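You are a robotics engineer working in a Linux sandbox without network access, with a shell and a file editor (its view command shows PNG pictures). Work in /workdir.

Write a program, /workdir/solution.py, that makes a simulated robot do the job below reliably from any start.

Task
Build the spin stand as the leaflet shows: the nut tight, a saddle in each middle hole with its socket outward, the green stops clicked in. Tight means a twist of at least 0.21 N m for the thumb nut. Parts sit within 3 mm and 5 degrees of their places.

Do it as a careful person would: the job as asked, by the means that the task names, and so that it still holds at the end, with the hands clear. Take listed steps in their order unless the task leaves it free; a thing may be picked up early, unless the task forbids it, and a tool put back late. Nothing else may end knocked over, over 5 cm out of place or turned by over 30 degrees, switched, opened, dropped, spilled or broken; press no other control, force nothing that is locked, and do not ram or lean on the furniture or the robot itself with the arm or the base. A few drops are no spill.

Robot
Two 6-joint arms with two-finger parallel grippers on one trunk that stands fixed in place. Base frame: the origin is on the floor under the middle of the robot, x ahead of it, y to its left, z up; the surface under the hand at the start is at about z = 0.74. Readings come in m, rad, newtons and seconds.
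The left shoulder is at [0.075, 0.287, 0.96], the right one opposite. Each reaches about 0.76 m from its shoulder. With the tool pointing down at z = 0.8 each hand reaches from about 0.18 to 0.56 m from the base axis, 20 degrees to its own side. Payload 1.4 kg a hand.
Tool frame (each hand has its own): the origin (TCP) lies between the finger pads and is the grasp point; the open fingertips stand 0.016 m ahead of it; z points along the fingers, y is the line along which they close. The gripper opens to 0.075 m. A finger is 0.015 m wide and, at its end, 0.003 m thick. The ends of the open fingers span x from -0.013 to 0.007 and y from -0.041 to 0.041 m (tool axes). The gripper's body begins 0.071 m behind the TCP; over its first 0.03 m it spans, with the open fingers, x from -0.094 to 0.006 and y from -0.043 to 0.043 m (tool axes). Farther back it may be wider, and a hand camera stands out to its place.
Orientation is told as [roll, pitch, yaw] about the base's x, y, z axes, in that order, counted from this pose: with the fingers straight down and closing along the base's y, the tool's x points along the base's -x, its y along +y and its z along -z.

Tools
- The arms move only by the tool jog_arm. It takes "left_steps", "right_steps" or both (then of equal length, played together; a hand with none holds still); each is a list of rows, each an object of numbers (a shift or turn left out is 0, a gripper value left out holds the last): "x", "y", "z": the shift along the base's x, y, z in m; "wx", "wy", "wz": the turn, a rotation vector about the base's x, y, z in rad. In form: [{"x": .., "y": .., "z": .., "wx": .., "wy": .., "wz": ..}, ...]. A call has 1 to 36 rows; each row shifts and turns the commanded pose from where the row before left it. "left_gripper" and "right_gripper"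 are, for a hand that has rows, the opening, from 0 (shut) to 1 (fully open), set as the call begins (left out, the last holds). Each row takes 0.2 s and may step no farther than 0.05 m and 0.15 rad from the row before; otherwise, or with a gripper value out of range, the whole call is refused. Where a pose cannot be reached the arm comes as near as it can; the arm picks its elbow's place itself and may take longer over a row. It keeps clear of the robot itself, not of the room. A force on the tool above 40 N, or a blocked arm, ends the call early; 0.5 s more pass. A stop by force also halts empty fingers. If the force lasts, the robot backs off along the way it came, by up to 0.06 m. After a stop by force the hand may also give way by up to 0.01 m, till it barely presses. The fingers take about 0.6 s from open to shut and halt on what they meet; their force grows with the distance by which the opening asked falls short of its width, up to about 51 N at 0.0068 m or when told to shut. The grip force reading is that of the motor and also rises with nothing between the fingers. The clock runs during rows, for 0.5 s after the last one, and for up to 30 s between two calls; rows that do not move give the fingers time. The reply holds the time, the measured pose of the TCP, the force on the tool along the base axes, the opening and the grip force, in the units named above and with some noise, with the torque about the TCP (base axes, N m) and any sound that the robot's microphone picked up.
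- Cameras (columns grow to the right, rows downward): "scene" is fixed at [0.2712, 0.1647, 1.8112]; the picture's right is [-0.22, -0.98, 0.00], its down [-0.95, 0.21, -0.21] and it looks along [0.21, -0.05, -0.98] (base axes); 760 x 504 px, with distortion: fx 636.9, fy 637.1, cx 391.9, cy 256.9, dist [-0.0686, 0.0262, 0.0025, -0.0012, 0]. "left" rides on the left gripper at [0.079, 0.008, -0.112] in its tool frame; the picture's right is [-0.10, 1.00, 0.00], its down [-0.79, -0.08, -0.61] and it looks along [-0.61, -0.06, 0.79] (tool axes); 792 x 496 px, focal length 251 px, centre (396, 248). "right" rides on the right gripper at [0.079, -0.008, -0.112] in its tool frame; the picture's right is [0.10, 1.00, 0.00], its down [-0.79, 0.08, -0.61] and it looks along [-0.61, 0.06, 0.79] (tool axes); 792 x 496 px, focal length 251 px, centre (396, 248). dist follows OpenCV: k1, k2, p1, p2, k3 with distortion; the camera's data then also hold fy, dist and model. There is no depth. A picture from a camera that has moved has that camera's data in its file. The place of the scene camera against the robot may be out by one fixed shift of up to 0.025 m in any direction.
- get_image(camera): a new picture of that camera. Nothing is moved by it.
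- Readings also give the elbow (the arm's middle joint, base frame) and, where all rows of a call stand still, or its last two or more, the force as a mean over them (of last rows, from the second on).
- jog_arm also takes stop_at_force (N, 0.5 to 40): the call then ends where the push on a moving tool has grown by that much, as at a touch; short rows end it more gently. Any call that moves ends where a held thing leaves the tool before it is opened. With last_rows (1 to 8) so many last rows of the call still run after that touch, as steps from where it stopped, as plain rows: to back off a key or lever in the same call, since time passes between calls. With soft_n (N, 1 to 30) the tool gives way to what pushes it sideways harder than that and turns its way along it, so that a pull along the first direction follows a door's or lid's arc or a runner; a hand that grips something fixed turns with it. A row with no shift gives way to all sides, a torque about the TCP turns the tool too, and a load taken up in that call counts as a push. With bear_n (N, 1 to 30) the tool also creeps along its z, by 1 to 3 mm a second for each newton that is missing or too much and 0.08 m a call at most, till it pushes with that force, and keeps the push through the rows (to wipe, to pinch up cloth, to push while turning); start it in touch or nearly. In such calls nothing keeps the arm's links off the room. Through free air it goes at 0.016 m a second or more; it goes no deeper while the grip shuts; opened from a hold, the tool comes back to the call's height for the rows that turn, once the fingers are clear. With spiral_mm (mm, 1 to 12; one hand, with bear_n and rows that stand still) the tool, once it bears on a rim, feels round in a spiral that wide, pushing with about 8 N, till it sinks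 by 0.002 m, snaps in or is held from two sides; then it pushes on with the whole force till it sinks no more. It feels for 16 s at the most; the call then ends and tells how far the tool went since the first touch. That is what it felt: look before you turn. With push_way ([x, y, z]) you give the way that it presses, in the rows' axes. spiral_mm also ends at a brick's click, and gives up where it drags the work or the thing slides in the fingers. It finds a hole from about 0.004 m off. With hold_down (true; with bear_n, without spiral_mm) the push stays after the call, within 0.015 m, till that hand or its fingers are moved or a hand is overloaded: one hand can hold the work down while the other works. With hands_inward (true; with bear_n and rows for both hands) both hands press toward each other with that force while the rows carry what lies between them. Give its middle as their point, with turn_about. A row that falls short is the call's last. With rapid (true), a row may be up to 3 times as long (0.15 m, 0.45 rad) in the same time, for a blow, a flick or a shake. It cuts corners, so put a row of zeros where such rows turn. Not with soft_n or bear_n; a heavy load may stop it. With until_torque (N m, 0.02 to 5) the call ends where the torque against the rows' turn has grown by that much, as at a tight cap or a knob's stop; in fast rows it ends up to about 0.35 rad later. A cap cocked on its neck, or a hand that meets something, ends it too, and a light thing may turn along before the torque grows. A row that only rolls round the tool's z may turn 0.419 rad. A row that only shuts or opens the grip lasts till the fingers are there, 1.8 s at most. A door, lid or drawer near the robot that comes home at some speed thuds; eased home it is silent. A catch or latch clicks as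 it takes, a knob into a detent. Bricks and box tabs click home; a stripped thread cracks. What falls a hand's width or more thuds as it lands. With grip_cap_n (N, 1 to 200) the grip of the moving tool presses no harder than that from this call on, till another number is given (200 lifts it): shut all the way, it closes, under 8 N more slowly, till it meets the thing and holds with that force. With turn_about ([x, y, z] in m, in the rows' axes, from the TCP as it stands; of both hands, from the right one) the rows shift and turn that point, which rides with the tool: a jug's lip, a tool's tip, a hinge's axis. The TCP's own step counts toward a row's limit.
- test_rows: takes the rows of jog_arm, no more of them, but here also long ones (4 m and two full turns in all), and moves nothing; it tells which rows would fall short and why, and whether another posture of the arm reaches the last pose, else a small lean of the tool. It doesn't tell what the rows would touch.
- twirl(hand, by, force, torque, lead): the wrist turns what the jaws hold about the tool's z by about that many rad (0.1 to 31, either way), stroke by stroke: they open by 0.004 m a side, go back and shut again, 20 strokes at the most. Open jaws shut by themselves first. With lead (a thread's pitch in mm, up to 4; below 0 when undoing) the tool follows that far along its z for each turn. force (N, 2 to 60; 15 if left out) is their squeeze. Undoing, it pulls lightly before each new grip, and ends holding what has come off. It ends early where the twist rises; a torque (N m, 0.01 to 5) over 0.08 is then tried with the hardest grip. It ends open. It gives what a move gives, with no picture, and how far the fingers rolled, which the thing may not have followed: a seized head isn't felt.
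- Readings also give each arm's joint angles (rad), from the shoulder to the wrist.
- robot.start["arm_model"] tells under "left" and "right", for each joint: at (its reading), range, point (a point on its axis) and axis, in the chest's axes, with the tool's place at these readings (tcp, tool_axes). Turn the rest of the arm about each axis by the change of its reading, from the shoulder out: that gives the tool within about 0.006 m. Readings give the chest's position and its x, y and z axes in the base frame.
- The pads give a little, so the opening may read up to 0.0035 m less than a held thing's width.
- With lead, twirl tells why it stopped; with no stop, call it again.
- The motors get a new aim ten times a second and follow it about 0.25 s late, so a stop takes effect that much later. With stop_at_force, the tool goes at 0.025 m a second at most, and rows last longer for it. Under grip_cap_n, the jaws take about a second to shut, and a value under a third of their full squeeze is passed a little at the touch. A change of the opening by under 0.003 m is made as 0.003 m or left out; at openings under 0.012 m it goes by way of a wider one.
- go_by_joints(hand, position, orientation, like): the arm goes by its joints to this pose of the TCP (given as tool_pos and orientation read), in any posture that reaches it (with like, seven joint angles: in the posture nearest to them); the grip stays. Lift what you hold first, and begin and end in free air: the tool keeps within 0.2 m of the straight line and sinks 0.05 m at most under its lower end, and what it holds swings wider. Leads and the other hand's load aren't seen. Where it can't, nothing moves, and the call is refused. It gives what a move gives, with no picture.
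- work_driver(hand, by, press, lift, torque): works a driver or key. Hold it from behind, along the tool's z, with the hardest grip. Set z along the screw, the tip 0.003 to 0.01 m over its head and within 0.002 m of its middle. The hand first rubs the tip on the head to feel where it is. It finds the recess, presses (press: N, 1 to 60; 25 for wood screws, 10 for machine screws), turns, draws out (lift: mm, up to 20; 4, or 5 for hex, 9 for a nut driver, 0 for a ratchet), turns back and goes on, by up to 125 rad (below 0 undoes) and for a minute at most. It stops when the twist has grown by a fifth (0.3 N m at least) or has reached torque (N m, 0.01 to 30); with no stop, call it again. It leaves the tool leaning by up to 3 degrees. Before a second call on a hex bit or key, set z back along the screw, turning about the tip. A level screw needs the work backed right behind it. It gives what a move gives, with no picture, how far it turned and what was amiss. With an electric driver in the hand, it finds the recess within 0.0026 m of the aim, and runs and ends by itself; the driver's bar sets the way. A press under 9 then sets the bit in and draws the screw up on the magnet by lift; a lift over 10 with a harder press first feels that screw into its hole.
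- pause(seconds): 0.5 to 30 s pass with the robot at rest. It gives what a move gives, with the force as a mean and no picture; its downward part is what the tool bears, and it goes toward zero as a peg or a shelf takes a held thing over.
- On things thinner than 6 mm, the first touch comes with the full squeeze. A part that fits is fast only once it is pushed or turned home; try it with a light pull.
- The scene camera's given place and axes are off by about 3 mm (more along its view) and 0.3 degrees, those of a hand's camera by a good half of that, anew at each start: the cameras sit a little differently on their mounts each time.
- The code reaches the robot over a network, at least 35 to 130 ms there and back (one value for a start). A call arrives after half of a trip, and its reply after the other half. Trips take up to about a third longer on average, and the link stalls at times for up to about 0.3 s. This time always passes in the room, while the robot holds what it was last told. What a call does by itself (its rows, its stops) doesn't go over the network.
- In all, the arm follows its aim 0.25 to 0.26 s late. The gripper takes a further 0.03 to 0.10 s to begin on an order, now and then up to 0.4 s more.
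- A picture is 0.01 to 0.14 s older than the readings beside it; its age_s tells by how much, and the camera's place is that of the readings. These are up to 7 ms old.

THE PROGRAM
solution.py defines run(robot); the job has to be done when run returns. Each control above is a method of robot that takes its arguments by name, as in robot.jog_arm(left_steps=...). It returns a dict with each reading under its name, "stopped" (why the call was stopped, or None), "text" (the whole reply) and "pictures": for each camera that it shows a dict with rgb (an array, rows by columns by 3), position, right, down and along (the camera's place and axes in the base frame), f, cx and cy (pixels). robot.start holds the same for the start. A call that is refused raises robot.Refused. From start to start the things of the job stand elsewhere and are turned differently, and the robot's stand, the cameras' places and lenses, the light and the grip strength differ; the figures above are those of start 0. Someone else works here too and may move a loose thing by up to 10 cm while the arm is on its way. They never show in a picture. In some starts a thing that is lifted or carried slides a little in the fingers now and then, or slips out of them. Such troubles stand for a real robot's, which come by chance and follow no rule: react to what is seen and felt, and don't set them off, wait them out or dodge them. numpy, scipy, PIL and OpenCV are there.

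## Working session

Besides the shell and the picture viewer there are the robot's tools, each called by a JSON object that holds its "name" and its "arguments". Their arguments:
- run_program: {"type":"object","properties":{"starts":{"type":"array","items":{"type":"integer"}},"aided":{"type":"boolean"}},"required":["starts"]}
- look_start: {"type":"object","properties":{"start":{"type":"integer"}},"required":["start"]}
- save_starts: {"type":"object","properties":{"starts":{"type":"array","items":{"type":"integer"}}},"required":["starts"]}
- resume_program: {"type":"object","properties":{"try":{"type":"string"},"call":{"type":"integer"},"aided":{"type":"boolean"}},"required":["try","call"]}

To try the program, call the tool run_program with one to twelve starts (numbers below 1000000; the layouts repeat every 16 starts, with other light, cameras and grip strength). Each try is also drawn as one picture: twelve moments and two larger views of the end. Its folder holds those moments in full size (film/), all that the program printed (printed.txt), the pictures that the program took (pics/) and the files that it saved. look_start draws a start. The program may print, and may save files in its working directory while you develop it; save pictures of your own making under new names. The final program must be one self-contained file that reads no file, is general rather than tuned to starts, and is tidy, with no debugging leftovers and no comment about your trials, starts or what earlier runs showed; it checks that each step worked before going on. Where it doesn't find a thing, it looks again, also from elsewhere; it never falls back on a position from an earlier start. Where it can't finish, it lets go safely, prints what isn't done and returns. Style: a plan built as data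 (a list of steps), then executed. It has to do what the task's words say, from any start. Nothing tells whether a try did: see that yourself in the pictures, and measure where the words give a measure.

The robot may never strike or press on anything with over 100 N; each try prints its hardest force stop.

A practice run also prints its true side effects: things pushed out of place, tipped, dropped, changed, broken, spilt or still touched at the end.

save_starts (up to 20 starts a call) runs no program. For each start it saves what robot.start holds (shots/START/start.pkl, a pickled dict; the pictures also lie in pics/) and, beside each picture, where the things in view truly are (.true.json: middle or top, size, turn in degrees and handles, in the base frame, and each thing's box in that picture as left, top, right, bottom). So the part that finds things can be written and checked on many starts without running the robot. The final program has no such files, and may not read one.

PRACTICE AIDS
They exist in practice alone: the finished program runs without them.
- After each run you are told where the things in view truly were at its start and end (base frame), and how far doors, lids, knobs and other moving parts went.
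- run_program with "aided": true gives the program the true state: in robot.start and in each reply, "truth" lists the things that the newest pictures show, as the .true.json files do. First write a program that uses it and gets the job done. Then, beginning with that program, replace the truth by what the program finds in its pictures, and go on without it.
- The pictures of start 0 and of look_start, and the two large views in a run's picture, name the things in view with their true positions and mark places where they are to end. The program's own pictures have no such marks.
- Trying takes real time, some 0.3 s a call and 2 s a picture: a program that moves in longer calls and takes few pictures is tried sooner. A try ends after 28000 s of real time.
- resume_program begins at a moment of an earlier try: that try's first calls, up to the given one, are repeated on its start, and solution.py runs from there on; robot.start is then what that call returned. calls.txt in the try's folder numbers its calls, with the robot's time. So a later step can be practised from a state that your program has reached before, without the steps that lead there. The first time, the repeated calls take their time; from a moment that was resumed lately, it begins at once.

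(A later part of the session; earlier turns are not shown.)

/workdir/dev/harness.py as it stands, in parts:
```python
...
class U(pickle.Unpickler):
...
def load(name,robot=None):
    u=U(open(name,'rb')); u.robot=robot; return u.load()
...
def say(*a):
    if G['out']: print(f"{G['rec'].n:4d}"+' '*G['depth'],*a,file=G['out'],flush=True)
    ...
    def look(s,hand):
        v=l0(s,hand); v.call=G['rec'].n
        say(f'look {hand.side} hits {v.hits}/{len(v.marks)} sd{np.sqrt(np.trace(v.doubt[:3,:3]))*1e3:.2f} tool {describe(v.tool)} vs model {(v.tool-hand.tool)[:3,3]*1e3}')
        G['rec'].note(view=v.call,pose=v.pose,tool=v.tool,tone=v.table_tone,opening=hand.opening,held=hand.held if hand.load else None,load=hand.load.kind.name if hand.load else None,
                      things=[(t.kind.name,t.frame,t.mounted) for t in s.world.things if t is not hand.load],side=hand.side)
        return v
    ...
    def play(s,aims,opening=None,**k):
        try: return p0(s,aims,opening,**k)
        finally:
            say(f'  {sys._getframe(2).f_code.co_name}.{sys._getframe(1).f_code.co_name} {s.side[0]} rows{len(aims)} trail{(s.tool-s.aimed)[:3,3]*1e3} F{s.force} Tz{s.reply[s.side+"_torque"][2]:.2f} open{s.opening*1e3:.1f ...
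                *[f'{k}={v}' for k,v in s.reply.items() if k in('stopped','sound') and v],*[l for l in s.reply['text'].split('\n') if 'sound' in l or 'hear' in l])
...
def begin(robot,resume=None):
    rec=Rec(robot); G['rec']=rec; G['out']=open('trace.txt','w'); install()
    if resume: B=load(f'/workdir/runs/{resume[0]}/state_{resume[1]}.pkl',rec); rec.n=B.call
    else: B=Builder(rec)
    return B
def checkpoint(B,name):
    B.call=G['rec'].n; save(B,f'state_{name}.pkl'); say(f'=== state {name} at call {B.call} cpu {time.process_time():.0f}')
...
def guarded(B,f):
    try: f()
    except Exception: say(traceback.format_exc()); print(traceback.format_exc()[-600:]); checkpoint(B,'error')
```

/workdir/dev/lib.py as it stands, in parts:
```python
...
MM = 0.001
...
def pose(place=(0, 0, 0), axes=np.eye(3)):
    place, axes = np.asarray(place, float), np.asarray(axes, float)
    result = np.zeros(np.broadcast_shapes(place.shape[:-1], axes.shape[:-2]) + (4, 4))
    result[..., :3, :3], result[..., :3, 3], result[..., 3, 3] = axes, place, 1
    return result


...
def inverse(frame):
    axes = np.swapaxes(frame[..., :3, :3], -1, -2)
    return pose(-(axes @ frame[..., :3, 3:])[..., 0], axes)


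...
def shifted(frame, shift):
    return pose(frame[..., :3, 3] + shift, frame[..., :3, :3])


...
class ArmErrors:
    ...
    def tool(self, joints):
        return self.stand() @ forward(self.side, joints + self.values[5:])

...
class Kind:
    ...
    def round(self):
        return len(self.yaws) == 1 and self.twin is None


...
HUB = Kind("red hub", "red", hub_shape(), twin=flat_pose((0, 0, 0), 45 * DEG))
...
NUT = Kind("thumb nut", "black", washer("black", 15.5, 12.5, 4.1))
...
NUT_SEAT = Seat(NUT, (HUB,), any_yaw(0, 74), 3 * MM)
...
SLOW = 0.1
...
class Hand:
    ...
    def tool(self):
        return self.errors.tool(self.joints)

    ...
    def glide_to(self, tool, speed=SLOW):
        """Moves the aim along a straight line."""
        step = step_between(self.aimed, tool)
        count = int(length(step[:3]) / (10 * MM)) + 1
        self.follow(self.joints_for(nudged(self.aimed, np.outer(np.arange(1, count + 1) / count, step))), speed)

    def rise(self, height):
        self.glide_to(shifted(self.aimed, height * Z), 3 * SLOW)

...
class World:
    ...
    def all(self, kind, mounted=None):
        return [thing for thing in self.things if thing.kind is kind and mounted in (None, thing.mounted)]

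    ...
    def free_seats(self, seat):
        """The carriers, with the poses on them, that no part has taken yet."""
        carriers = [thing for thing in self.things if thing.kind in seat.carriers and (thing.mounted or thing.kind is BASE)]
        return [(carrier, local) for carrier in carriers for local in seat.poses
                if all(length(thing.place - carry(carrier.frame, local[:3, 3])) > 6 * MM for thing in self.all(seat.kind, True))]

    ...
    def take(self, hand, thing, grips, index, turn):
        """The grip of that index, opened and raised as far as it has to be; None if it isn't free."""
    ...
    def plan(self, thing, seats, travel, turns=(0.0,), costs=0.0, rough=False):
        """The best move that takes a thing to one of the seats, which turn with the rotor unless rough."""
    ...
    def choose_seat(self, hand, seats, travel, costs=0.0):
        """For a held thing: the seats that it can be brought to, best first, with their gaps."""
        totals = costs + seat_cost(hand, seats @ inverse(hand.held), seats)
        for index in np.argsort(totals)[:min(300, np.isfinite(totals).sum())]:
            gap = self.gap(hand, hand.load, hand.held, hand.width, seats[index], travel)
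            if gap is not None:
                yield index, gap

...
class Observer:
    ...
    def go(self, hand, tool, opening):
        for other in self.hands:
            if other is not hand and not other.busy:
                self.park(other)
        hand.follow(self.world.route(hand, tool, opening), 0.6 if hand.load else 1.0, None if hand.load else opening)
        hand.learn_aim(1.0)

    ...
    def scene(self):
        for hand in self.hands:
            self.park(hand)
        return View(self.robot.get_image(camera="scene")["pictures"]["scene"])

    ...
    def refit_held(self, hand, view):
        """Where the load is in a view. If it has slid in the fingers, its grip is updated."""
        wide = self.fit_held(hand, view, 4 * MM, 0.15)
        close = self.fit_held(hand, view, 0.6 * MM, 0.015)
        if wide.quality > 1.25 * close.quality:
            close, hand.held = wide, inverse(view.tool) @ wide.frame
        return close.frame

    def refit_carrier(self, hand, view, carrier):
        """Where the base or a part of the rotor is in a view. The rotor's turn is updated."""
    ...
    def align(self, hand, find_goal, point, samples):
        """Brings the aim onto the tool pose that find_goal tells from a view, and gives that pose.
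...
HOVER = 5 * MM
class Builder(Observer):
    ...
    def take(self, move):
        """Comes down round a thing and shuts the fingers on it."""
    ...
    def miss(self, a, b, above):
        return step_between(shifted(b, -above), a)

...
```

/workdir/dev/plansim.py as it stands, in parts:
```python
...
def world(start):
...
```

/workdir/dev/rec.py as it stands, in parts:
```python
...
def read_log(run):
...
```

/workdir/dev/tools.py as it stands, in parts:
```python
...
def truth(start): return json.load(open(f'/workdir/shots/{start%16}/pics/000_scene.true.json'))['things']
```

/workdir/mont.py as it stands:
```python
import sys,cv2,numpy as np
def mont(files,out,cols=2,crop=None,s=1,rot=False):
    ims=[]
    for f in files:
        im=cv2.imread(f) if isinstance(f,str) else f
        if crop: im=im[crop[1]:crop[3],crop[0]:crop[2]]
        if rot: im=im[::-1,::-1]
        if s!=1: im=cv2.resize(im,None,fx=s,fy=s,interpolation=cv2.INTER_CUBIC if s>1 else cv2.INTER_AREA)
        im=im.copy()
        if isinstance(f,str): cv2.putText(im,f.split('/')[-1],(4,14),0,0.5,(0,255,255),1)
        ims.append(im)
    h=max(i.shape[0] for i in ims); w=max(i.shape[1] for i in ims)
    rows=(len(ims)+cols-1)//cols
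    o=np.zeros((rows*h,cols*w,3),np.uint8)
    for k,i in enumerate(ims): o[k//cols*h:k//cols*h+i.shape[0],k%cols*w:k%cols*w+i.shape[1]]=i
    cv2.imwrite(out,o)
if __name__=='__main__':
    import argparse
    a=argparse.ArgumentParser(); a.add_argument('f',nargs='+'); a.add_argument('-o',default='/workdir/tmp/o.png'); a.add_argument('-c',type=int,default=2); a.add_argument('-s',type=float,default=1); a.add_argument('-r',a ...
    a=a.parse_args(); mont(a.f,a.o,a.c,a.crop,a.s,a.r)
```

View /workdir/start0/pics/000_scene.png

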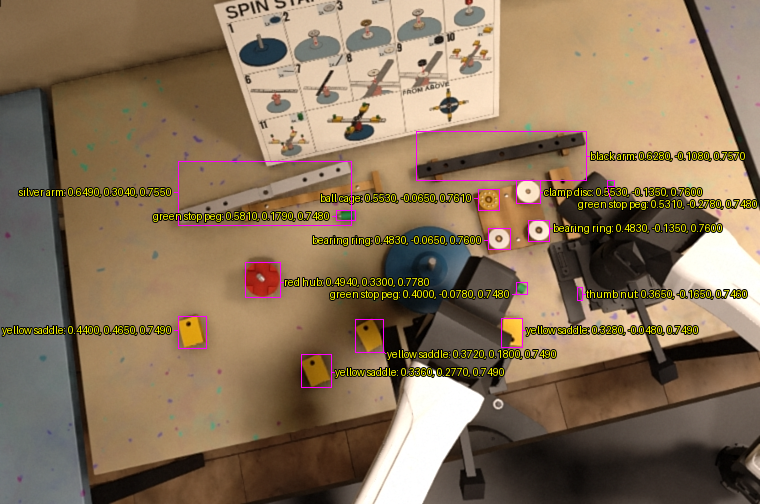

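```bash
cd /workdir; cat dev/ed.py dev/tools.py; grep "=== state" runs/012_start11/trace.txt; python3 - <<'E'
import json,glob
for s in range(16):
    T=json.load(open(glob.glob(f'shots/{s}/pics/*scene.true.json')[0]))
    T=T if isinstance(T,list) else T.get('things',T)
    for t in T:
        if 'base' in t['name'] or 'nut' in t['name']: print(s,{k:v for k,v in t.items() if k!='box'})
E
```

```text
def sub(f,a,b,n=1):
    f='/workdir/src/'+f if '/' not in f else f
    s=open(f).read(); assert a in s,(f,a); open(f,'w').write(s.replace(a,b,n))
def between(f,a,b,new):
    f='/workdir/src/'+f if '/' not in f else f
    s=open(f).read(); i=s.index(a); j=s.index(b,i+1) if b else len(s); open(f,'w').write(s[:i]+new+s[j:])
import os; os.environ['OMP_NUM_THREADS']='1'; os.environ['OPENBLAS_NUM_THREADS']='1'
import sys,time,pickle,json; sys.path.insert(0,'/workdir/dev'); sys.path.insert(0,'/workdir')
from lib import *
from mont import mont
np.set_printoptions(precision=4,suppress=True,linewidth=200)
def overlay(view,items,zoom=4,pad=12,others=(),found=False,size=None,gam=0.8):
    """items: (shape,frame). Returns an upright zoomed crop with the outlines."""
    L=[Outline(view,s,f,[o for o in items if o[0] is not s]+list(others),1.5) for s,f in items]
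    P=np.vstack([view.pixels(carry(f,s.corners)) for s,f in items])
    lo=np.clip(P.min(0)-pad,0,view.size-8).astype(int); hi=np.clip(P.max(0)+pad,lo+8,view.size).astype(int)
    if size: zoom=size/max(hi-lo)
    im=(255*(view.rgb[lo[1]:hi[1],lo[0]:hi[0],::-1]/255.)**gam).astype(np.uint8)
    im=cv2.resize(im,None,fx=zoom,fy=zoom,interpolation=cv2.INTER_CUBIC)
    for l in L:
        for p,r in zip(l.pixels,l.rim):
            q=((p-lo+0.5)*zoom-0.5).round().astype(int)
            if 0<=q[0]<im.shape[1] and 0<=q[1]<im.shape[0]: im[q[1]:q[1]+1+(zoom>5),q[0]:q[0]+1+(zoom>5)]=(255,0,255) if r else (255,255,0)
    return im[::-1,::-1].copy() if view.side else im
def load004(run):
    log=pickle.load(open(f'/workdir/runs/{run}/log.pkl','rb')); st=log[0][2]
    err={h:ArmErrors(h,inverse(read_tool(st,h))@View(st['pictures'][h]).told) for h in ['left','right']}
    V=[View(r['pictures'][kw['camera']],None if kw['camera']=='scene' else kw['camera']) for n,kw,r in log if n=='get_image']
    M=SpeckleMap(V[0])
    for v in V[1:]: M.place(v,err[v.side])
    V=[V[0]]+[v for v in V[1:] if v.side and v.hits]
    M.refine(V,err)
    return V,M,err
def truth(start): return json.load(open(f'/workdir/shots/{start%16}/pics/000_scene.true.json'))['things']
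  24 === state 0 at call 24 cpu 17
  55 === state 1 at call 55 cpu 20
  81 === state 2 at call 81 cpu 23
 108 === state 3 at call 108 cpu 25
 141 === state 4 at call 141 cpu 28
 178 === state 5 at call 178 cpu 31
 213 === state 6 at call 213 cpu 33
 244 === state 7 at call 244 cpu 36
0 {'name': 'thumb nut', 'centre': [0.365, -0.165, 0.746], 'size': [0.032, 0.032, 0.013], 'yaw': 49.0, 'tilt': 0, 'foot_top_z': [0.74, 0.753]}
1 {'name': 'thumb nut', 'centre': [0.524, -0.188, 0.746], 'size': [0.032, 0.032, 0.013], 'yaw': -4.0, 'tilt': 0, 'foot_top_z': [0.74, 0.753]}
2 {'name': 'thumb nut', 'centre': [0.339, -0.022, 0.746], 'size': [0.032, 0.032, 0.013], 'yaw': -66.0, 'tilt': 0, 'foot_top_z': [0.74, 0.753]}
3 {'name': 'thumb nut', 'centre': [0.445, -0.143, 0.746], 'size': [0.032, 0.032, 0.013], 'yaw': 33.0, 'tilt': 0, 'foot_top_z': [0.74, 0.753]}
4 {'name': 'thumb nut', 'centre': [0.353, -0.075, 0.746], 'size': [0.032, 0.032, 0.013], 'yaw': 98.0, 'tilt': 0, 'foot_top_z': [0.74, 0.753]}
5 {'name': 'thumb nut', 'centre': [0.378, -0.019, 0.746], 'size': [0.032, 0.032, 0.013], 'yaw': 64.0, 'tilt': 0, 'foot_top_z': [0.74, 0.753]}
6 {'name': 'thumb nut', 'centre': [0.358, -0.032, 0.746], 'size': [0.032, 0.032, 0.013], 'yaw': 116.0, 'tilt': 0, 'foot_top_z': [0.74, 0.753]}
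7 {'name': 'thumb nut', 'centre': [0.405, -0.06, 0.746], 'size': [0.032, 0.032, 0.013], 'yaw': 92.0, 'tilt': 0, 'foot_top_z': [0.74, 0.753]}
8 {'name': 'thumb nut', 'centre': [0.313, -0.168, 0.746], 'size': [0.032, 0.032, 0.013], 'yaw': 19.0, 'tilt': 0, 'foot_top_z': [0.74, 0.753]}
9 {'name': 'thumb nut', 'centre': [0.333, -0.087, 0.746], 'size': [0.032, 0.032, 0.013], 'yaw': -178.0, 'tilt': 0, 'foot_top_z': [0.74, 0.753]}
10 {'name': 'thumb nut', 'centre': [0.421, -0.061, 0.746], 'size': [0.032, 0.032, 0.013], 'yaw': -175.0, 'tilt': 0, 'foot_top_z': [0.74, 0.753]}
11 {'name': 'thumb nut', 'centre': [0.423, 0.097, 0.746], 'size': [0.032, 0.032, 0.013], 'yaw': -69.0, 'tilt': 0, 'foot_top_z': [0.74, 0.753]}
12 {'name': 'thumb nut', 'centre': [0.559, -0.41, 0.746], 'size': [0.032, 0.032, 0.013], 'yaw': -132.0, 'tilt': 0, 'foot_top_z': [0.74, 0.753]}
13 {'name': 'thumb nut', 'centre': [0.295, 0.071, 0.746], 'size': [0.032, 0.032, 0.013], 'yaw': 97.0, 'tilt': 0, 'foot_top_z': [0.74, 0.753]}
14 {'name': 'thumb nut', 'centre': [0.303, -0.109, 0.746], 'size': [0.032, 0.032, 0.013], 'yaw': 70.0, 'tilt': 0, 'foot_top_z': [0.74, 0.753]}
15 {'name': 'thumb nut', 'centre': [0.299, 0.035, 0.746], 'size': [0.032, 0.032, 0.013], 'yaw': -72.0, 'tilt': 0, 'foot_top_z': [0.74, 0.753]}
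```

```bash
cd /workdir; python3 - <<'E'
import sys; sys.path.insert(0,'dev')
from tools import *
print([[round(c,3) for c in t['centre'][:2]] for s in range(16) for t in truth(s) if 'blue' in t['name'] or 'stand' in t['name'] or 'post' in t['name']])
print([t['name'] for t in truth(0)])
E
cat > solution.py <<'E'
import sys; sys.path.insert(0,'/workdir/dev')
from harness import *
def run(robot):
    B=begin(robot,('012_start11',7))
    def f():
        seat=NUT_SEAT
        free=B.world.free_seats(seat); frames=np.array([c.frame@l for c,l in free])
        move=B.world.plan(B.world.all(NUT)[0],frames,seat.travel)
        B.take(move); hand=move.hand
        index,gap=next(B.world.choose_seat(hand,frames,seat.travel)); carrier,local=free[index]
        above=(3*MM+HOVER)*Z
        def goal(view):
            held=inverse(view.tool)@B.refit_held(hand,view)
            return shifted(B.refit_carrier(hand,view,carrier)@local,above)@inverse(held)
        B.go(hand,shifted(carrier.frame@local,above+10*MM*Z)@inverse(hand.held),hand.opening)
        over=B.align(hand,goal,hand.held[:3,3],4)
        checkpoint(B,'over')
        for d in (3,6,9):
            hand.glide_to(shifted(over,-(HOVER+d*MM)*Z),SLOW/2)
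            view=B.look(hand)
            B.miss(view.tool@pose(hand.held[:3,3]),goal(view)@pose(hand.held[:3,3]),above)
        checkpoint(B,'down')
    guarded(B,f)
E
```

```text
[]
['bearing ring', 'ball cage', 'bearing ring', 'red hub', 'silver arm', 'black arm', 'clamp disc', 'yellow saddle', 'yellow saddle', 'yellow saddle', 'yellow saddle', 'thumb nut', 'green stop peg', 'green stop peg', 'green stop peg', 'green stop peg']
```

{"name": "resume_program", "arguments": {"try": "012_start11", "call": 244}}

```text
start 11: the program ran to its end; ended at 430 s after 31 calls; force stops 0; side effects: cs nut is still touched; picture: runs/013_start11/film.png
truly, at the start (base frame, m): bearing ring middle [0.483, -0.165, 0.76], turned -90.0 degrees; ball cage middle [0.553, -0.165, 0.761], turned -90.0 degrees; bearing ring middle [0.483, -0.235, 0.76], turned -90.0 degrees; red hub middle [0.432, 0.327, 0.778], turned 113.0 degrees; silver arm middle [0.622, 0.156, 0.757], turned 95.0 degrees; black arm middle [0.628, -0.208, 0.757], turned -90.0 degrees; clamp disc middle [0.553, -0.235, 0.76], turned -90.0 degrees; yellow saddle middle [0.33, 0.071, 0.749], turned -88.0 degrees; yellow saddle middle [0.438, 0.232, 0.749], turned -50.0 degrees; yellow saddle middle [0.484, 0.108, 0.749], turned 61.0 degrees; yellow saddle middle [0.518, 0.242, 0.749], turned 13.0 degrees; thumb nut middle [0.423, 0.097, 0.746], turned -69.0 degrees; green stop peg middle [0.395, -0.221, 0.748], turned -10.0 degrees; green stop peg middle [0.399, -0.149, 0.748], turned -77.0 degrees; green stop peg middle [0.569, -0.095, 0.748], turned 105.0 degrees; green stop peg middle [0.485, -0.409, 0.748], turned 57.0 degrees
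truly, at the end (base frame, m): red hub middle [0.458, -0.04, 0.822], turned -22.0 degrees; silver arm middle [0.458, -0.041, 0.839], turned 68.0 degrees; black arm middle [0.457, -0.04, 0.839], turned 159.0 degrees; clamp disc middle [0.458, -0.04, 0.846], turned -66.0 degrees; yellow saddle middle [0.33, 0.071, 0.749], turned -88.0 degrees; yellow saddle middle [0.438, 0.232, 0.749], turned -50.0 degrees; yellow saddle middle [0.484, 0.108, 0.749], turned 61.0 degrees; yellow saddle middle [0.518, 0.242, 0.749], turned 13.0 degrees; thumb nut middle [0.458, -0.043, 0.867], turned -64.0 degrees; green stop peg middle [0.395, -0.221, 0.748], turned -10.0 degrees; green stop peg middle [0.399, -0.149, 0.748], turned -77.0 degrees; green stop peg middle [0.569, -0.095, 0.748], turned 105.0 degrees; green stop peg middle [0.485, -0.409, 0.748], turned 57.0 degrees; round foot middle [0.458, -0.04, 0.782], turned -90.0 degrees; spin stand leaflet middle [0.796, -0.065, 0.873], turned -90.0 degrees
```

```bash
cd /workdir; grep -v "fit " runs/013_start11/trace.txt | cut -c1-190 | tail -42; cd dev; python3 ov.py 013_start11 269:c 271:c 275:c 275:1 -c 4 -s 330
```

```text
 246  align left . [1.0 0.0 9.5] 2
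 247   look left hits 25/31 sd0.55 tool [430.6  94.7 106.6] y59 l-21 r-1 vs model [-0.1 -0.4  0.1]
 248     align.sink_to l rows13 trail[ 0.5 -0.8 -1.5] F[-0.1  0.6  2.2] Tz0.03 open42.8
 249   look left hits 21/24 sd0.39 tool [432.2  97.8  29.7] y62 l-20 r0 vs model [ 0.1  0.1 -0.1]
 250     align.sink_to l rows9 trail[ 0.3 -0.4 -0.9] F[-5.0  1.6  1.4] Tz0.03 open42.8
 251   look left hits 22/26 sd0.43 tool [430.7  97.7  27.7] y60 l-20 r0 vs model [-0.0  0.2 -0.2]
 251   -> [431.0  98.1  28.8] y60 l-20 r-0
 252    glide_to.follow l rows5 trail[ 1.0 -0.8  1.2] F[-0.2  0.8  2.9] Tz0.02 open42.8
 253    take.set_opening l rows1 trail[ 0.6 -0.9  1.0] F[0.2 0.2 3.1] Tz0.04 open30.4
 254  look left hits 19/22 sd0.42 tool [430.8  96.3  20.0] y60 l-20 r-0 vs model [-0.2 -0.4 -0.1]
 255    glide_to.follow l rows4 trail[ 0.8 -1.0 -4.5] F[ 2.6 -1.4 -3.0] Tz0.07 open30.4
 255 go left [465.9 -40.4 155.8] y69 l-20 r0 0.0304
 256    go.follow l rows12 trail[ 1.3 -1.3  0.3] F[-6.9  3.9 -0.7] Tz-0.01 open30.4
 256 align left . [-4.7  0.0 19.5] 4
 257  look left hits 25/28 sd0.56 tool [466.1 -41.6 156.4] y68 l-20 r-1 vs model [-0.0  0.2  0.3]
 258    align.sink_to l rows11 trail[-1.0  1.9 -0.6] F[ 3.8 -2.3  0.3] Tz0.03 open30.4
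 259  look left hits 22/25 sd0.52 tool [463.6 -38.3 146.8] y70 l-20 r2 vs model [-0.2  0.0 -0.1]
 260    align.sink_to l rows10 trail[-0.3 -0.5 -0.7] F[ 0.3 -0.3  0.3] Tz0.03 open30.4
 261  look left hits 25/27 sd0.49 tool [465.7 -40.2 145.0] y68 l-20 r1 vs model [ 0.0  0.3 -0.1]
 262    align.sink_to l rows11 trail[-0.2  0.4 -3.2] F[ 0.4 -0.1 -1.9] Tz0.06 open30.4
 263  look left hits 25/28 sd0.48 tool [464.8 -40.4 141.8] y66 l-20 r1 vs model [ 0.0  0.3 -0.5]
 264    align.sink_to l rows11 trail[-0.6  0.5 -2.8] F[ 8.9 -5.2  0.4] Tz0.06 open30.4
 265  look left hits 26/29 sd0.48 tool [464.8 -40.5 143.2] y68 l-20 r1 vs model [-0.0  0.1 -0.5]
 266    align.sink_to l rows10 trail[-0.2 -0.7 -1.2] F[ 2.6 -1.3 -1.8] Tz0.03 open30.4
 267  look left hits 26/28 sd0.47 tool [464.9 -41.1 145.3] y68 l-20 r1 vs model [ 0.1  0.1 -0.1]
 268    align.sink_to l rows12 trail[-0.6  0.3 -1.3] F[ 9.2 -5.3  1.3] Tz0.03 open30.4
 269  look left hits 26/30 sd0.47 tool [464.4 -40.9 144.4] y66 l-20 r0 vs model [ 0.0  0.0 -0.2]
 269  -> [465.7 -40.5 146.2] y66 l-20 r0
 269 === state over at call 269 cpu 3
 270   glide_to.follow l rows6 trail[ 0.6 -0.6  2.5] F[ 1.2 -0.5  1.0] Tz0.04 open30.4
 271 look left hits 27/33 sd0.47 tool [465.6 -42.1 141.5] y66 l-20 r0 vs model [-0.1 -0.3  0.4]
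 271 miss [464.6 -44.2 121.5] y66 l-20 r0 [464.9 -42.0 126.0] y68 l-20 r0 [0.0 0.0 8.0]
 271  -> [-0.3 -2.2  3.5]mm [-0.1 -0.2 -2.3]deg
 272   glide_to.follow l rows4 trail[ 0.4 -1.6  5.4] F[ 5.4 -1.1  4.5] Tz0.08 open30.4
 273 look left hits 26/30 sd0.46 tool [465.9 -42.3 141.1] y66 l-21 r0 vs model [0.1 0.2 0.4]
 273 miss [464.8 -44.8 121.2] y66 l-21 r0 [464.7 -42.5 126.0] y67 l-20 r1 [0.0 0.0 8.0]
 273  -> [ 0.1 -2.3  3.2]mm [-1.2  0.1 -0.6]deg
 274   glide_to.follow l rows4 trail[ 0.3 -1.9  7.9] F[ 7.7 -1.8  7.5] Tz0.02 open30.4
 275 look left hits 27/32 sd0.46 tool [465.8 -42.5 141.1] y66 l-22 r-0 vs model [0.2 0.3 0.3]
 275 miss [464.7 -45.2 121.2] y66 l-22 r-0 [464.7 -42.4 126.0] y68 l-20 r1 [0.0 0.0 8.0]
 275  -> [-0.1 -2.7  3.2]mm [-1.8 -0.1 -2.2]deg
 275 === state down at call 275 cpu 4
```

View /workdir/tmp/o.png

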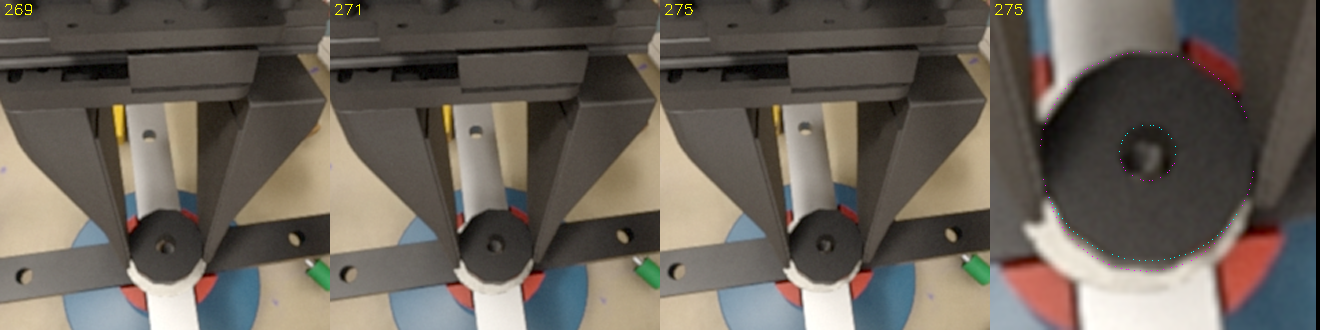

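```bash
cd /workdir; cat > solution.py <<'E'
import sys; sys.path.insert(0,'/workdir/dev')
from harness import *
def run(robot):
    B=begin(robot,('013_start11','down'))
    def f():
        hand=B.hands[0]; carrier=B.world.all(HUB)[0]; local=NUT_SEAT.poses[0]
        def show():
            view=B.look(hand)
            say('OFF',(B.refit_held(hand,view)[:3,3]-(B.refit_carrier(hand,view,carrier)@local)[:3,3])*1e3)
        hand.rise(7*MM); show()
        hand.play([hand.aim]*2,bear_n=4,spiral_mm=5,push_way=[0,0,-1]); print(hand.reply['text']); show()
        checkpoint(B,'in')
    guarded(B,f)
E
```

```text
(no output)
```

{"name": "resume_program", "arguments": {"try": "013_start11", "call": 275}}

```text
start 11: the program ran to its end; ended at 444 s after 3 calls; force stops 0; side effects: cs nut is still touched; picture: runs/014_start11/film.png
truly, at the start (base frame, m): bearing ring middle [0.483, -0.165, 0.76], turned -90.0 degrees; ball cage middle [0.553, -0.165, 0.761], turned -90.0 degrees; bearing ring middle [0.483, -0.235, 0.76], turned -90.0 degrees; red hub middle [0.432, 0.327, 0.778], turned 113.0 degrees; silver arm middle [0.622, 0.156, 0.757], turned 95.0 degrees; black arm middle [0.628, -0.208, 0.757], turned -90.0 degrees; clamp disc middle [0.553, -0.235, 0.76], turned -90.0 degrees; yellow saddle middle [0.33, 0.071, 0.749], turned -88.0 degrees; yellow saddle middle [0.438, 0.232, 0.749], turned -50.0 degrees; yellow saddle middle [0.484, 0.108, 0.749], turned 61.0 degrees; yellow saddle middle [0.518, 0.242, 0.749], turned 13.0 degrees; thumb nut middle [0.423, 0.097, 0.746], turned -69.0 degrees; green stop peg middle [0.395, -0.221, 0.748], turned -10.0 degrees; green stop peg middle [0.399, -0.149, 0.748], turned -77.0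 degrees; green stop peg middle [0.569, -0.095, 0.748], turned 105.0 degrees; green stop peg middle [0.485, -0.409, 0.748], turned 57.0 degrees
truly, at the end (base frame, m): red hub middle [0.458, -0.04, 0.822], turned -22.0 degrees; silver arm middle [0.458, -0.041, 0.839], turned 67.0 degrees; black arm middle [0.458, -0.04, 0.839], turned 158.0 degrees; clamp disc middle [0.458, -0.041, 0.846], turned -66.0 degrees; yellow saddle middle [0.33, 0.071, 0.749], turned -88.0 degrees; yellow saddle middle [0.438, 0.232, 0.749], turned -50.0 degrees; yellow saddle middle [0.484, 0.108, 0.749], turned 61.0 degrees; yellow saddle middle [0.518, 0.242, 0.749], turned 13.0 degrees; thumb nut middle [0.458, -0.041, 0.862], turned -65.0 degrees; green stop peg middle [0.395, -0.221, 0.748], turned -10.0 degrees; green stop peg middle [0.399, -0.149, 0.748], turned -77.0 degrees; green stop peg middle [0.569, -0.095, 0.748], turned 105.0 degrees; green stop peg middle [0.485, -0.409, 0.748], turned 57.0 degrees; round foot middle [0.458, -0.04, 0.782], turned -90.0 degrees; spin stand leaflet middle [0.796, -0.065, 0.873], turned -90.0 degrees
 11, in f
    hand.play([hand.aim]*2,bear_n=4,spiral_mm=5,push_way=[0,0,-1]); print(hand.reply['text']); show()
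    ~~~~~~~~~^^^^^^^^^^^^^^^^^^^^^^^^^^^^^^^^^^^^^^^^^^^^^^^^^^^^^
  File "/workdir/dev/harness.py", line 69, in play
    try: return p0(s,aims,opening,**k)
                ~~^^^^^^^^^^^^^^^^^^^^
  File "/workdir/dev/lib.py", line 1164, in play
    raise Trouble(f"the {self.side} arm was stopped: {self.reply['stopped']}")
lib.Trouble: the left arm was stopped: stopped in row 2 (left hand): it sank and bears again, or is held from two sides; the commanded pose is now the measured one
```

```bash
cd /workdir; cat runs/014_start11/printed.txt;  cut -c1-190 runs/014_start11/trace.txt | tail -42; tail -4 runs/014_start11/calls.txt | cut -c1-200
```

```text
 11, in f
    hand.play([hand.aim]*2,bear_n=4,spiral_mm=5,push_way=[0,0,-1]); print(hand.reply['text']); show()
    ~~~~~~~~~^^^^^^^^^^^^^^^^^^^^^^^^^^^^^^^^^^^^^^^^^^^^^^^^^^^^^
  File "/workdir/dev/harness.py", line 69, in play
    try: return p0(s,aims,opening,**k)
                ~~^^^^^^^^^^^^^^^^^^^^
  File "/workdir/dev/lib.py", line 1164, in play
    raise Trouble(f"the {self.side} arm was stopped: {self.reply['stopped']}")
lib.Trouble: the left arm was stopped: stopped in row 2 (left hand): it sank and bears again, or is held from two sides; the commanded pose is now the measured one

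 276   glide_to.follow l rows2 trail[ 2.3 -4.2  5.5] F[-7.8  5.5 -0.9] Tz-0.02 open30.4
 277 look left hits 30/34 sd0.45 tool [467.5 -45.4 145.5] y66 l-22 r-1 vs model [ 0.0 -0.1  0.2]
 277   fit fit_held thumb nut q0.50 n102 d[-0.1 -0.6 -0.3]mm [ 0.0 -0.3  0.0]deg
 277   fit fit_held thumb nut q0.49 n102 d[-0.1 -0.6 -0.2]mm [-0.2 -0.2 -0.0]deg
 277   fit refit_carrier red hub q0.51 n87 d[-0.1 -0.3  0.0]mm [ 0.0  0.0 -1.4]deg
 277   fit refit_carrier red hub q0.50 n88 d[-0.2 -0.3  0.0]mm [0.0 0.0 0.1]deg
 277 OFF [ 1.7 -5.8  7.6]
 278   guarded.f l rows2 trail[0.0 0.0 0.0] F[0.4 1.6 5.9] Tz0.05 open30.4 stopped=stopped in row 2 (left hand): it sank and bears again, or is held from two sides; the commanded pose is now
 278 Traceback (most recent call last):
  File "/workdir/dev/harness.py", line 90, in guarded
    try: f()
         ~^^
  File "solution.py", line 11, in f
    hand.play([hand.aim]*2,bear_n=4,spiral_mm=5,push_way=[0,0,-1]); print(hand.reply['text']); show()
    ~~~~~~~~~^^^^^^^^^^^^^^^^^^^^^^^^^^^^^^^^^^^^^^^^^^^^^^^^^^^^^
  File "/workdir/dev/harness.py", line 69, in play
    try: return p0(s,aims,opening,**k)
                ~~^^^^^^^^^^^^^^^^^^^^
  File "/workdir/dev/lib.py", line 1164, in play
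    raise Trouble(f"the {self.side} arm was stopped: {self.reply['stopped']}")
lib.Trouble: the left arm was stopped: stopped in row 2 (left hand): it sank and bears again, or is held from two sides; the commanded pose is now the measured one

 278 === state error at call 278 cpu 1
275 429.8 s get_image
276 430.8 s jog_arm
277 430.9 s get_image
278 443.5 s jog_arm
```

```bash
cd /workdir; ls runs | tail -3; python3 - <<'E'
import sys; sys.path.insert(0,'dev')
from rec import *
L=read_log('014_start11')
for e in L:
    if e[1]=='jog_arm': print(e[0],e[3]['text'][:1200]); print(list(e[3].keys()))
E
for r in runs/0{08,09,10,11,12}*; do python3 - "$r" <<'E'
import sys,glob; sys.path.insert(0,'/workdir/dev')
from harness import *
f=sorted(glob.glob(sys.argv[1]+'/state_0.pkl'))
if f:
    try: print(sys.argv[1],load(f[0]).world.axis*1e3)
    except Exception as e: print(e)
E
done; cat dev/plansim.py
```

```text
012_start8
013_start11
014_start11
276 time: 430.8
left_tool_pos: [0.4568, -0.0545, 0.8851]
left_orientation: [-0.072, 0.337, 1.105]
left_force: [-7.8, 5.5, -0.9]
left_torque: [-0.05, -0.02, -0.02]
left_opening: 0.0304
left_grasp_force: 57.7
left_joint angles: [0.55, 1.011, 0.0, 0.799, 1.227, 1.243, 1.684]
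left_elbow: [0.2679, 0.173, 1.1]
right_tool_pos: [0.1935, -0.4942, 0.9798]
right_orientation: [-0.042, 0.044, -0.662]
right_force: [0.3, -0.5, -0.6]
right_torque: [-0.06, 0.03, 0.04]
right_opening: 0.0472
right_grasp_force: 0.1
right_joint angles: [-0.89, 0.051, 0.0, 1.782, 1.34, 1.621, -0.229]
right_elbow: [0.0811, -0.3261, 1.2239]
left joints allow a turn about the tool's z of: [0.524, -0.349]
chest position: [-0.0001, -0.0, 0.9598]
chest axes: [[1.0, 0.0, 0.0], [0.0, 1.0, 0.0], [0.0, 0.0, 1.0]]
['stopped', 'text', 'time', 'left_tool_pos', 'left_orientation', 'left_force', 'left_torque', 'left_opening', 'left_grasp_force', 'left_joint angles', 'left_elbow', 'right_tool_pos', 'right_orientation', 'right_force', 'right_torque', 'right_opening', 'right_grasp_force', 'right_joint angles', 'right_elbow', "left joints allow a turn about the tool's z of", 'chest position', 'chest axes', 'pictures']
278 time: 443.5
left_tool_pos: [0.4559, -0.0495, 0.8754]
left_orientation: [-0.037, 0.339, 1.1]
left_force: [8.9, -3.3, 4.2]
left_mean force: [0.36, 1.64, 5.9]
left_torque: [0.13, -0.08, 0.05]
left_opening: 0.0304
left_grasp_force: 57.8
left_joint angles: [0.541, 1.054, 0.0, 0.752, 1.272, 1.236, 1.658]
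left_elbow: [0.274, 0.172, 1.09]
right_tool_pos: [0.1934, -0.4944, 0.9799]
right_orientation: [-0.044, 0.042, -0.662]
right_force: [0.5, -0.2, 0.7]
right_mean force: [0.29, -0.47, -0.08]
right_torque: [0.01, -0.02, -0.02]
right_opening: 0.0472
right_grasp_force: 0.0
right_joint angles: [-0.89, 0.051, 0.0, 1.782, 1.34, 1.623, -0.229]
right_elbow: [0.0811, -0.3261, 1.2239]
left joints allow a turn about the tool's z of: [0.349, -0.349]
the left tool went since the first touch: [0.002, 0.0036, -0.0056]
chest position: [-0.0001, -0.0, 0.9598]
chest axes: [[1.0, 0.0, 0.0001], [0.0, 1.0, 0.0], [-0.0001, 0.0, 1.0]]
stopped in row 2 (left hand): it sank and bears again, or is held from two sides; the commanded pose is now the measured one
['stopped', 'text', 'time', 'left_tool_pos', 'left_orientation', 'left_force', 'left_mean force', 'left_torque', 'left_opening', 'left_grasp_force', 'left_joint angles', 'left_elbow', 'right_tool_pos', 'right_orientation', 'right_force', 'right_mean force', 'right_torque', 'right_opening', 'right_grasp_force', 'right_joint angles', 'right_elbow', "left joints allow a turn about the tool's z of", 'the left tool went since the first touch', 'chest position', 'chest axes', 'stopped in row 2 (left hand)', 'pictures']
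runs/009_start8 [464.6  10.6 739.8]
runs/012_start11 [464.6 -42.5 739.8]
runs/012_start8 [464.7  10.5 739.7]
from tools import *
class FakeHand(Hand):
    def __init__(s,side,eye):
        s.side=side; s.outward=1 if side=='left' else -1; s.errors=ArmErrors(side,eye); s.load=s.held=s.width=None; s.busy=False; s.opening=0.075
        s.aim=s.joints=s.errors.joints(pose((0.2,0.5*s.outward,0.98),tool_axes(0.6*s.outward)))
KN={'yellow saddle':SADDLE,'green stop peg':PEG,**{k.name:k for k in PARTS}}
def world(start):
    st=pickle.load(open(f'/workdir/shots/{start%16}/start.pkl','rb'))
    H=[FakeHand(h,inverse(read_tool(st,h))@View(st['pictures'][h]).told) for h in ('left','right')]
    W=World(H); T=truth(start)
    disc=[t for t in T if t['name']=='clamp disc'][0]['centre']
    b=np.array([round((disc[0]-0.095)/0.05-0.16)*0.05+0.008, round((disc[1]+0.195-0.01)/0.05)*0.05+0.01,TABLE])
    W.things=[Thing(BASE,pose(b)),Thing(JIG,pose(b)),Thing(LEAFLET,pose(b+(0.25,0,0)))]
    for t in T:
        k=KN[t['name']]; F=flat_pose((0,0,0),t['yaw']*DEG)
        if k is PEG: F=F@k.poses[0]
        if k in (SILVER_ARM,BLACK_ARM): F=F@pose(axes=turn(Y*0))
        F[:3,3]+=np.array(t['centre'])-carry(F,k.shape.middle); W.things.append(Thing(k,F))
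    return W
def describe(T):
    z=T[:3,2]; head=T[:3,0]; y=T[:3,1]; yaw=np.arctan2(-y[0],y[1]); h=np.array([np.cos(yaw),np.sin(yaw),0])
    return f'y{yaw/DEG:.0f} l{np.arctan2(z@h,-z[2])/DEG:.0f} r{np.arcsin(y[2])/DEG:.0f}'
SEATS=[LOWER_RING_SEAT,CAGE_SEAT,UPPER_RING_SEAT,HUB_SEAT,SILVER_SEAT,BLACK_SEAT,DISC_SEAT,NUT_SEAT]+[SADDLE_SEAT]*4+[PEG_SEAT]*4
if __name__=='__main__':
  for start in map(int,sys.argv[1:]):
    W=world(start); out=[]; T0=time.process_time()
    for seat in SEATS:
        t0=time.process_time(); frames=np.array([c.frame@p for c,p in W.free_seats(seat)])
        turns=TURNS if seat.kind in (SILVER_ARM,BLACK_ARM,SADDLE,PEG) else (0,)
        for attempt in range(3):
            plans=[W.plan(t,frames,seat.travel,turns=turns) for t in W.all(seat.kind,False)]
            plans=[p for p in plans if p.hand]
            if plans and min(p.cost for p in plans)<5 or attempt==2: break
            t=W.all(seat.kind,False)[0]; m,spots,costs=W.plan_aside(t,frames,turns)
            if not m.hand: out.append(f'{seat.kind.name}: NOASIDE {t.place.round(3)} {len(spots)} {costs[:1]}'); break
            W.turn_rotor(m.turn); frames=W.spin(m.turn)@frames; h=m.hand; h.load,h.held,h.width=t,m.held,m.width
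            i,gap=next(W.choose_seat(h,spots,10*MM,costs)); h.load=None; old=t.middle; t.frame=spots[i]
            out.append(f'ASIDE {old[:2].round(2)}>{t.middle[:2].round(2)} {h.side[0]} c{m.cost:.1f} T{m.turn/DEG:.0f} [{describe(m.tool)}]')
        if not plans:
            t=W.all(seat.kind,False)[0]; out.append(f'{seat.kind.name}: NONE {t.place.round(3)}'); t.frame=frames[0]; t.mounted=True; continue
        m=min(plans,key=lambda p:p.cost); h=m.hand; t=m.thing
        s=''
        if m.turn: s=f' T{m.turn/DEG:.0f}'+('' if W.plan_turn(m.turn) else '!!'); W.turn_rotor(m.turn); frames=W.spin(m.turn)@frames
        h.load,h.held,h.width=t,m.held,m.width
        i,gap=next(W.choose_seat(h,frames,seat.travel)); h.load=None; t.frame=frames[i]; t.mounted=True
        if m.cost>3.6: out.append(f'{seat.kind.name.split()[-1]} {h.side[0]} c{m.cost:.1f}{s} [{describe(m.tool)}]->[{describe(frames[i]@inverse(m.held))}]'+(f' gap{gap*1e3:.1f}' if gap else ''))
    print(start,f'{time.process_time()-T0:.0f}s',' | '.join(out))
```

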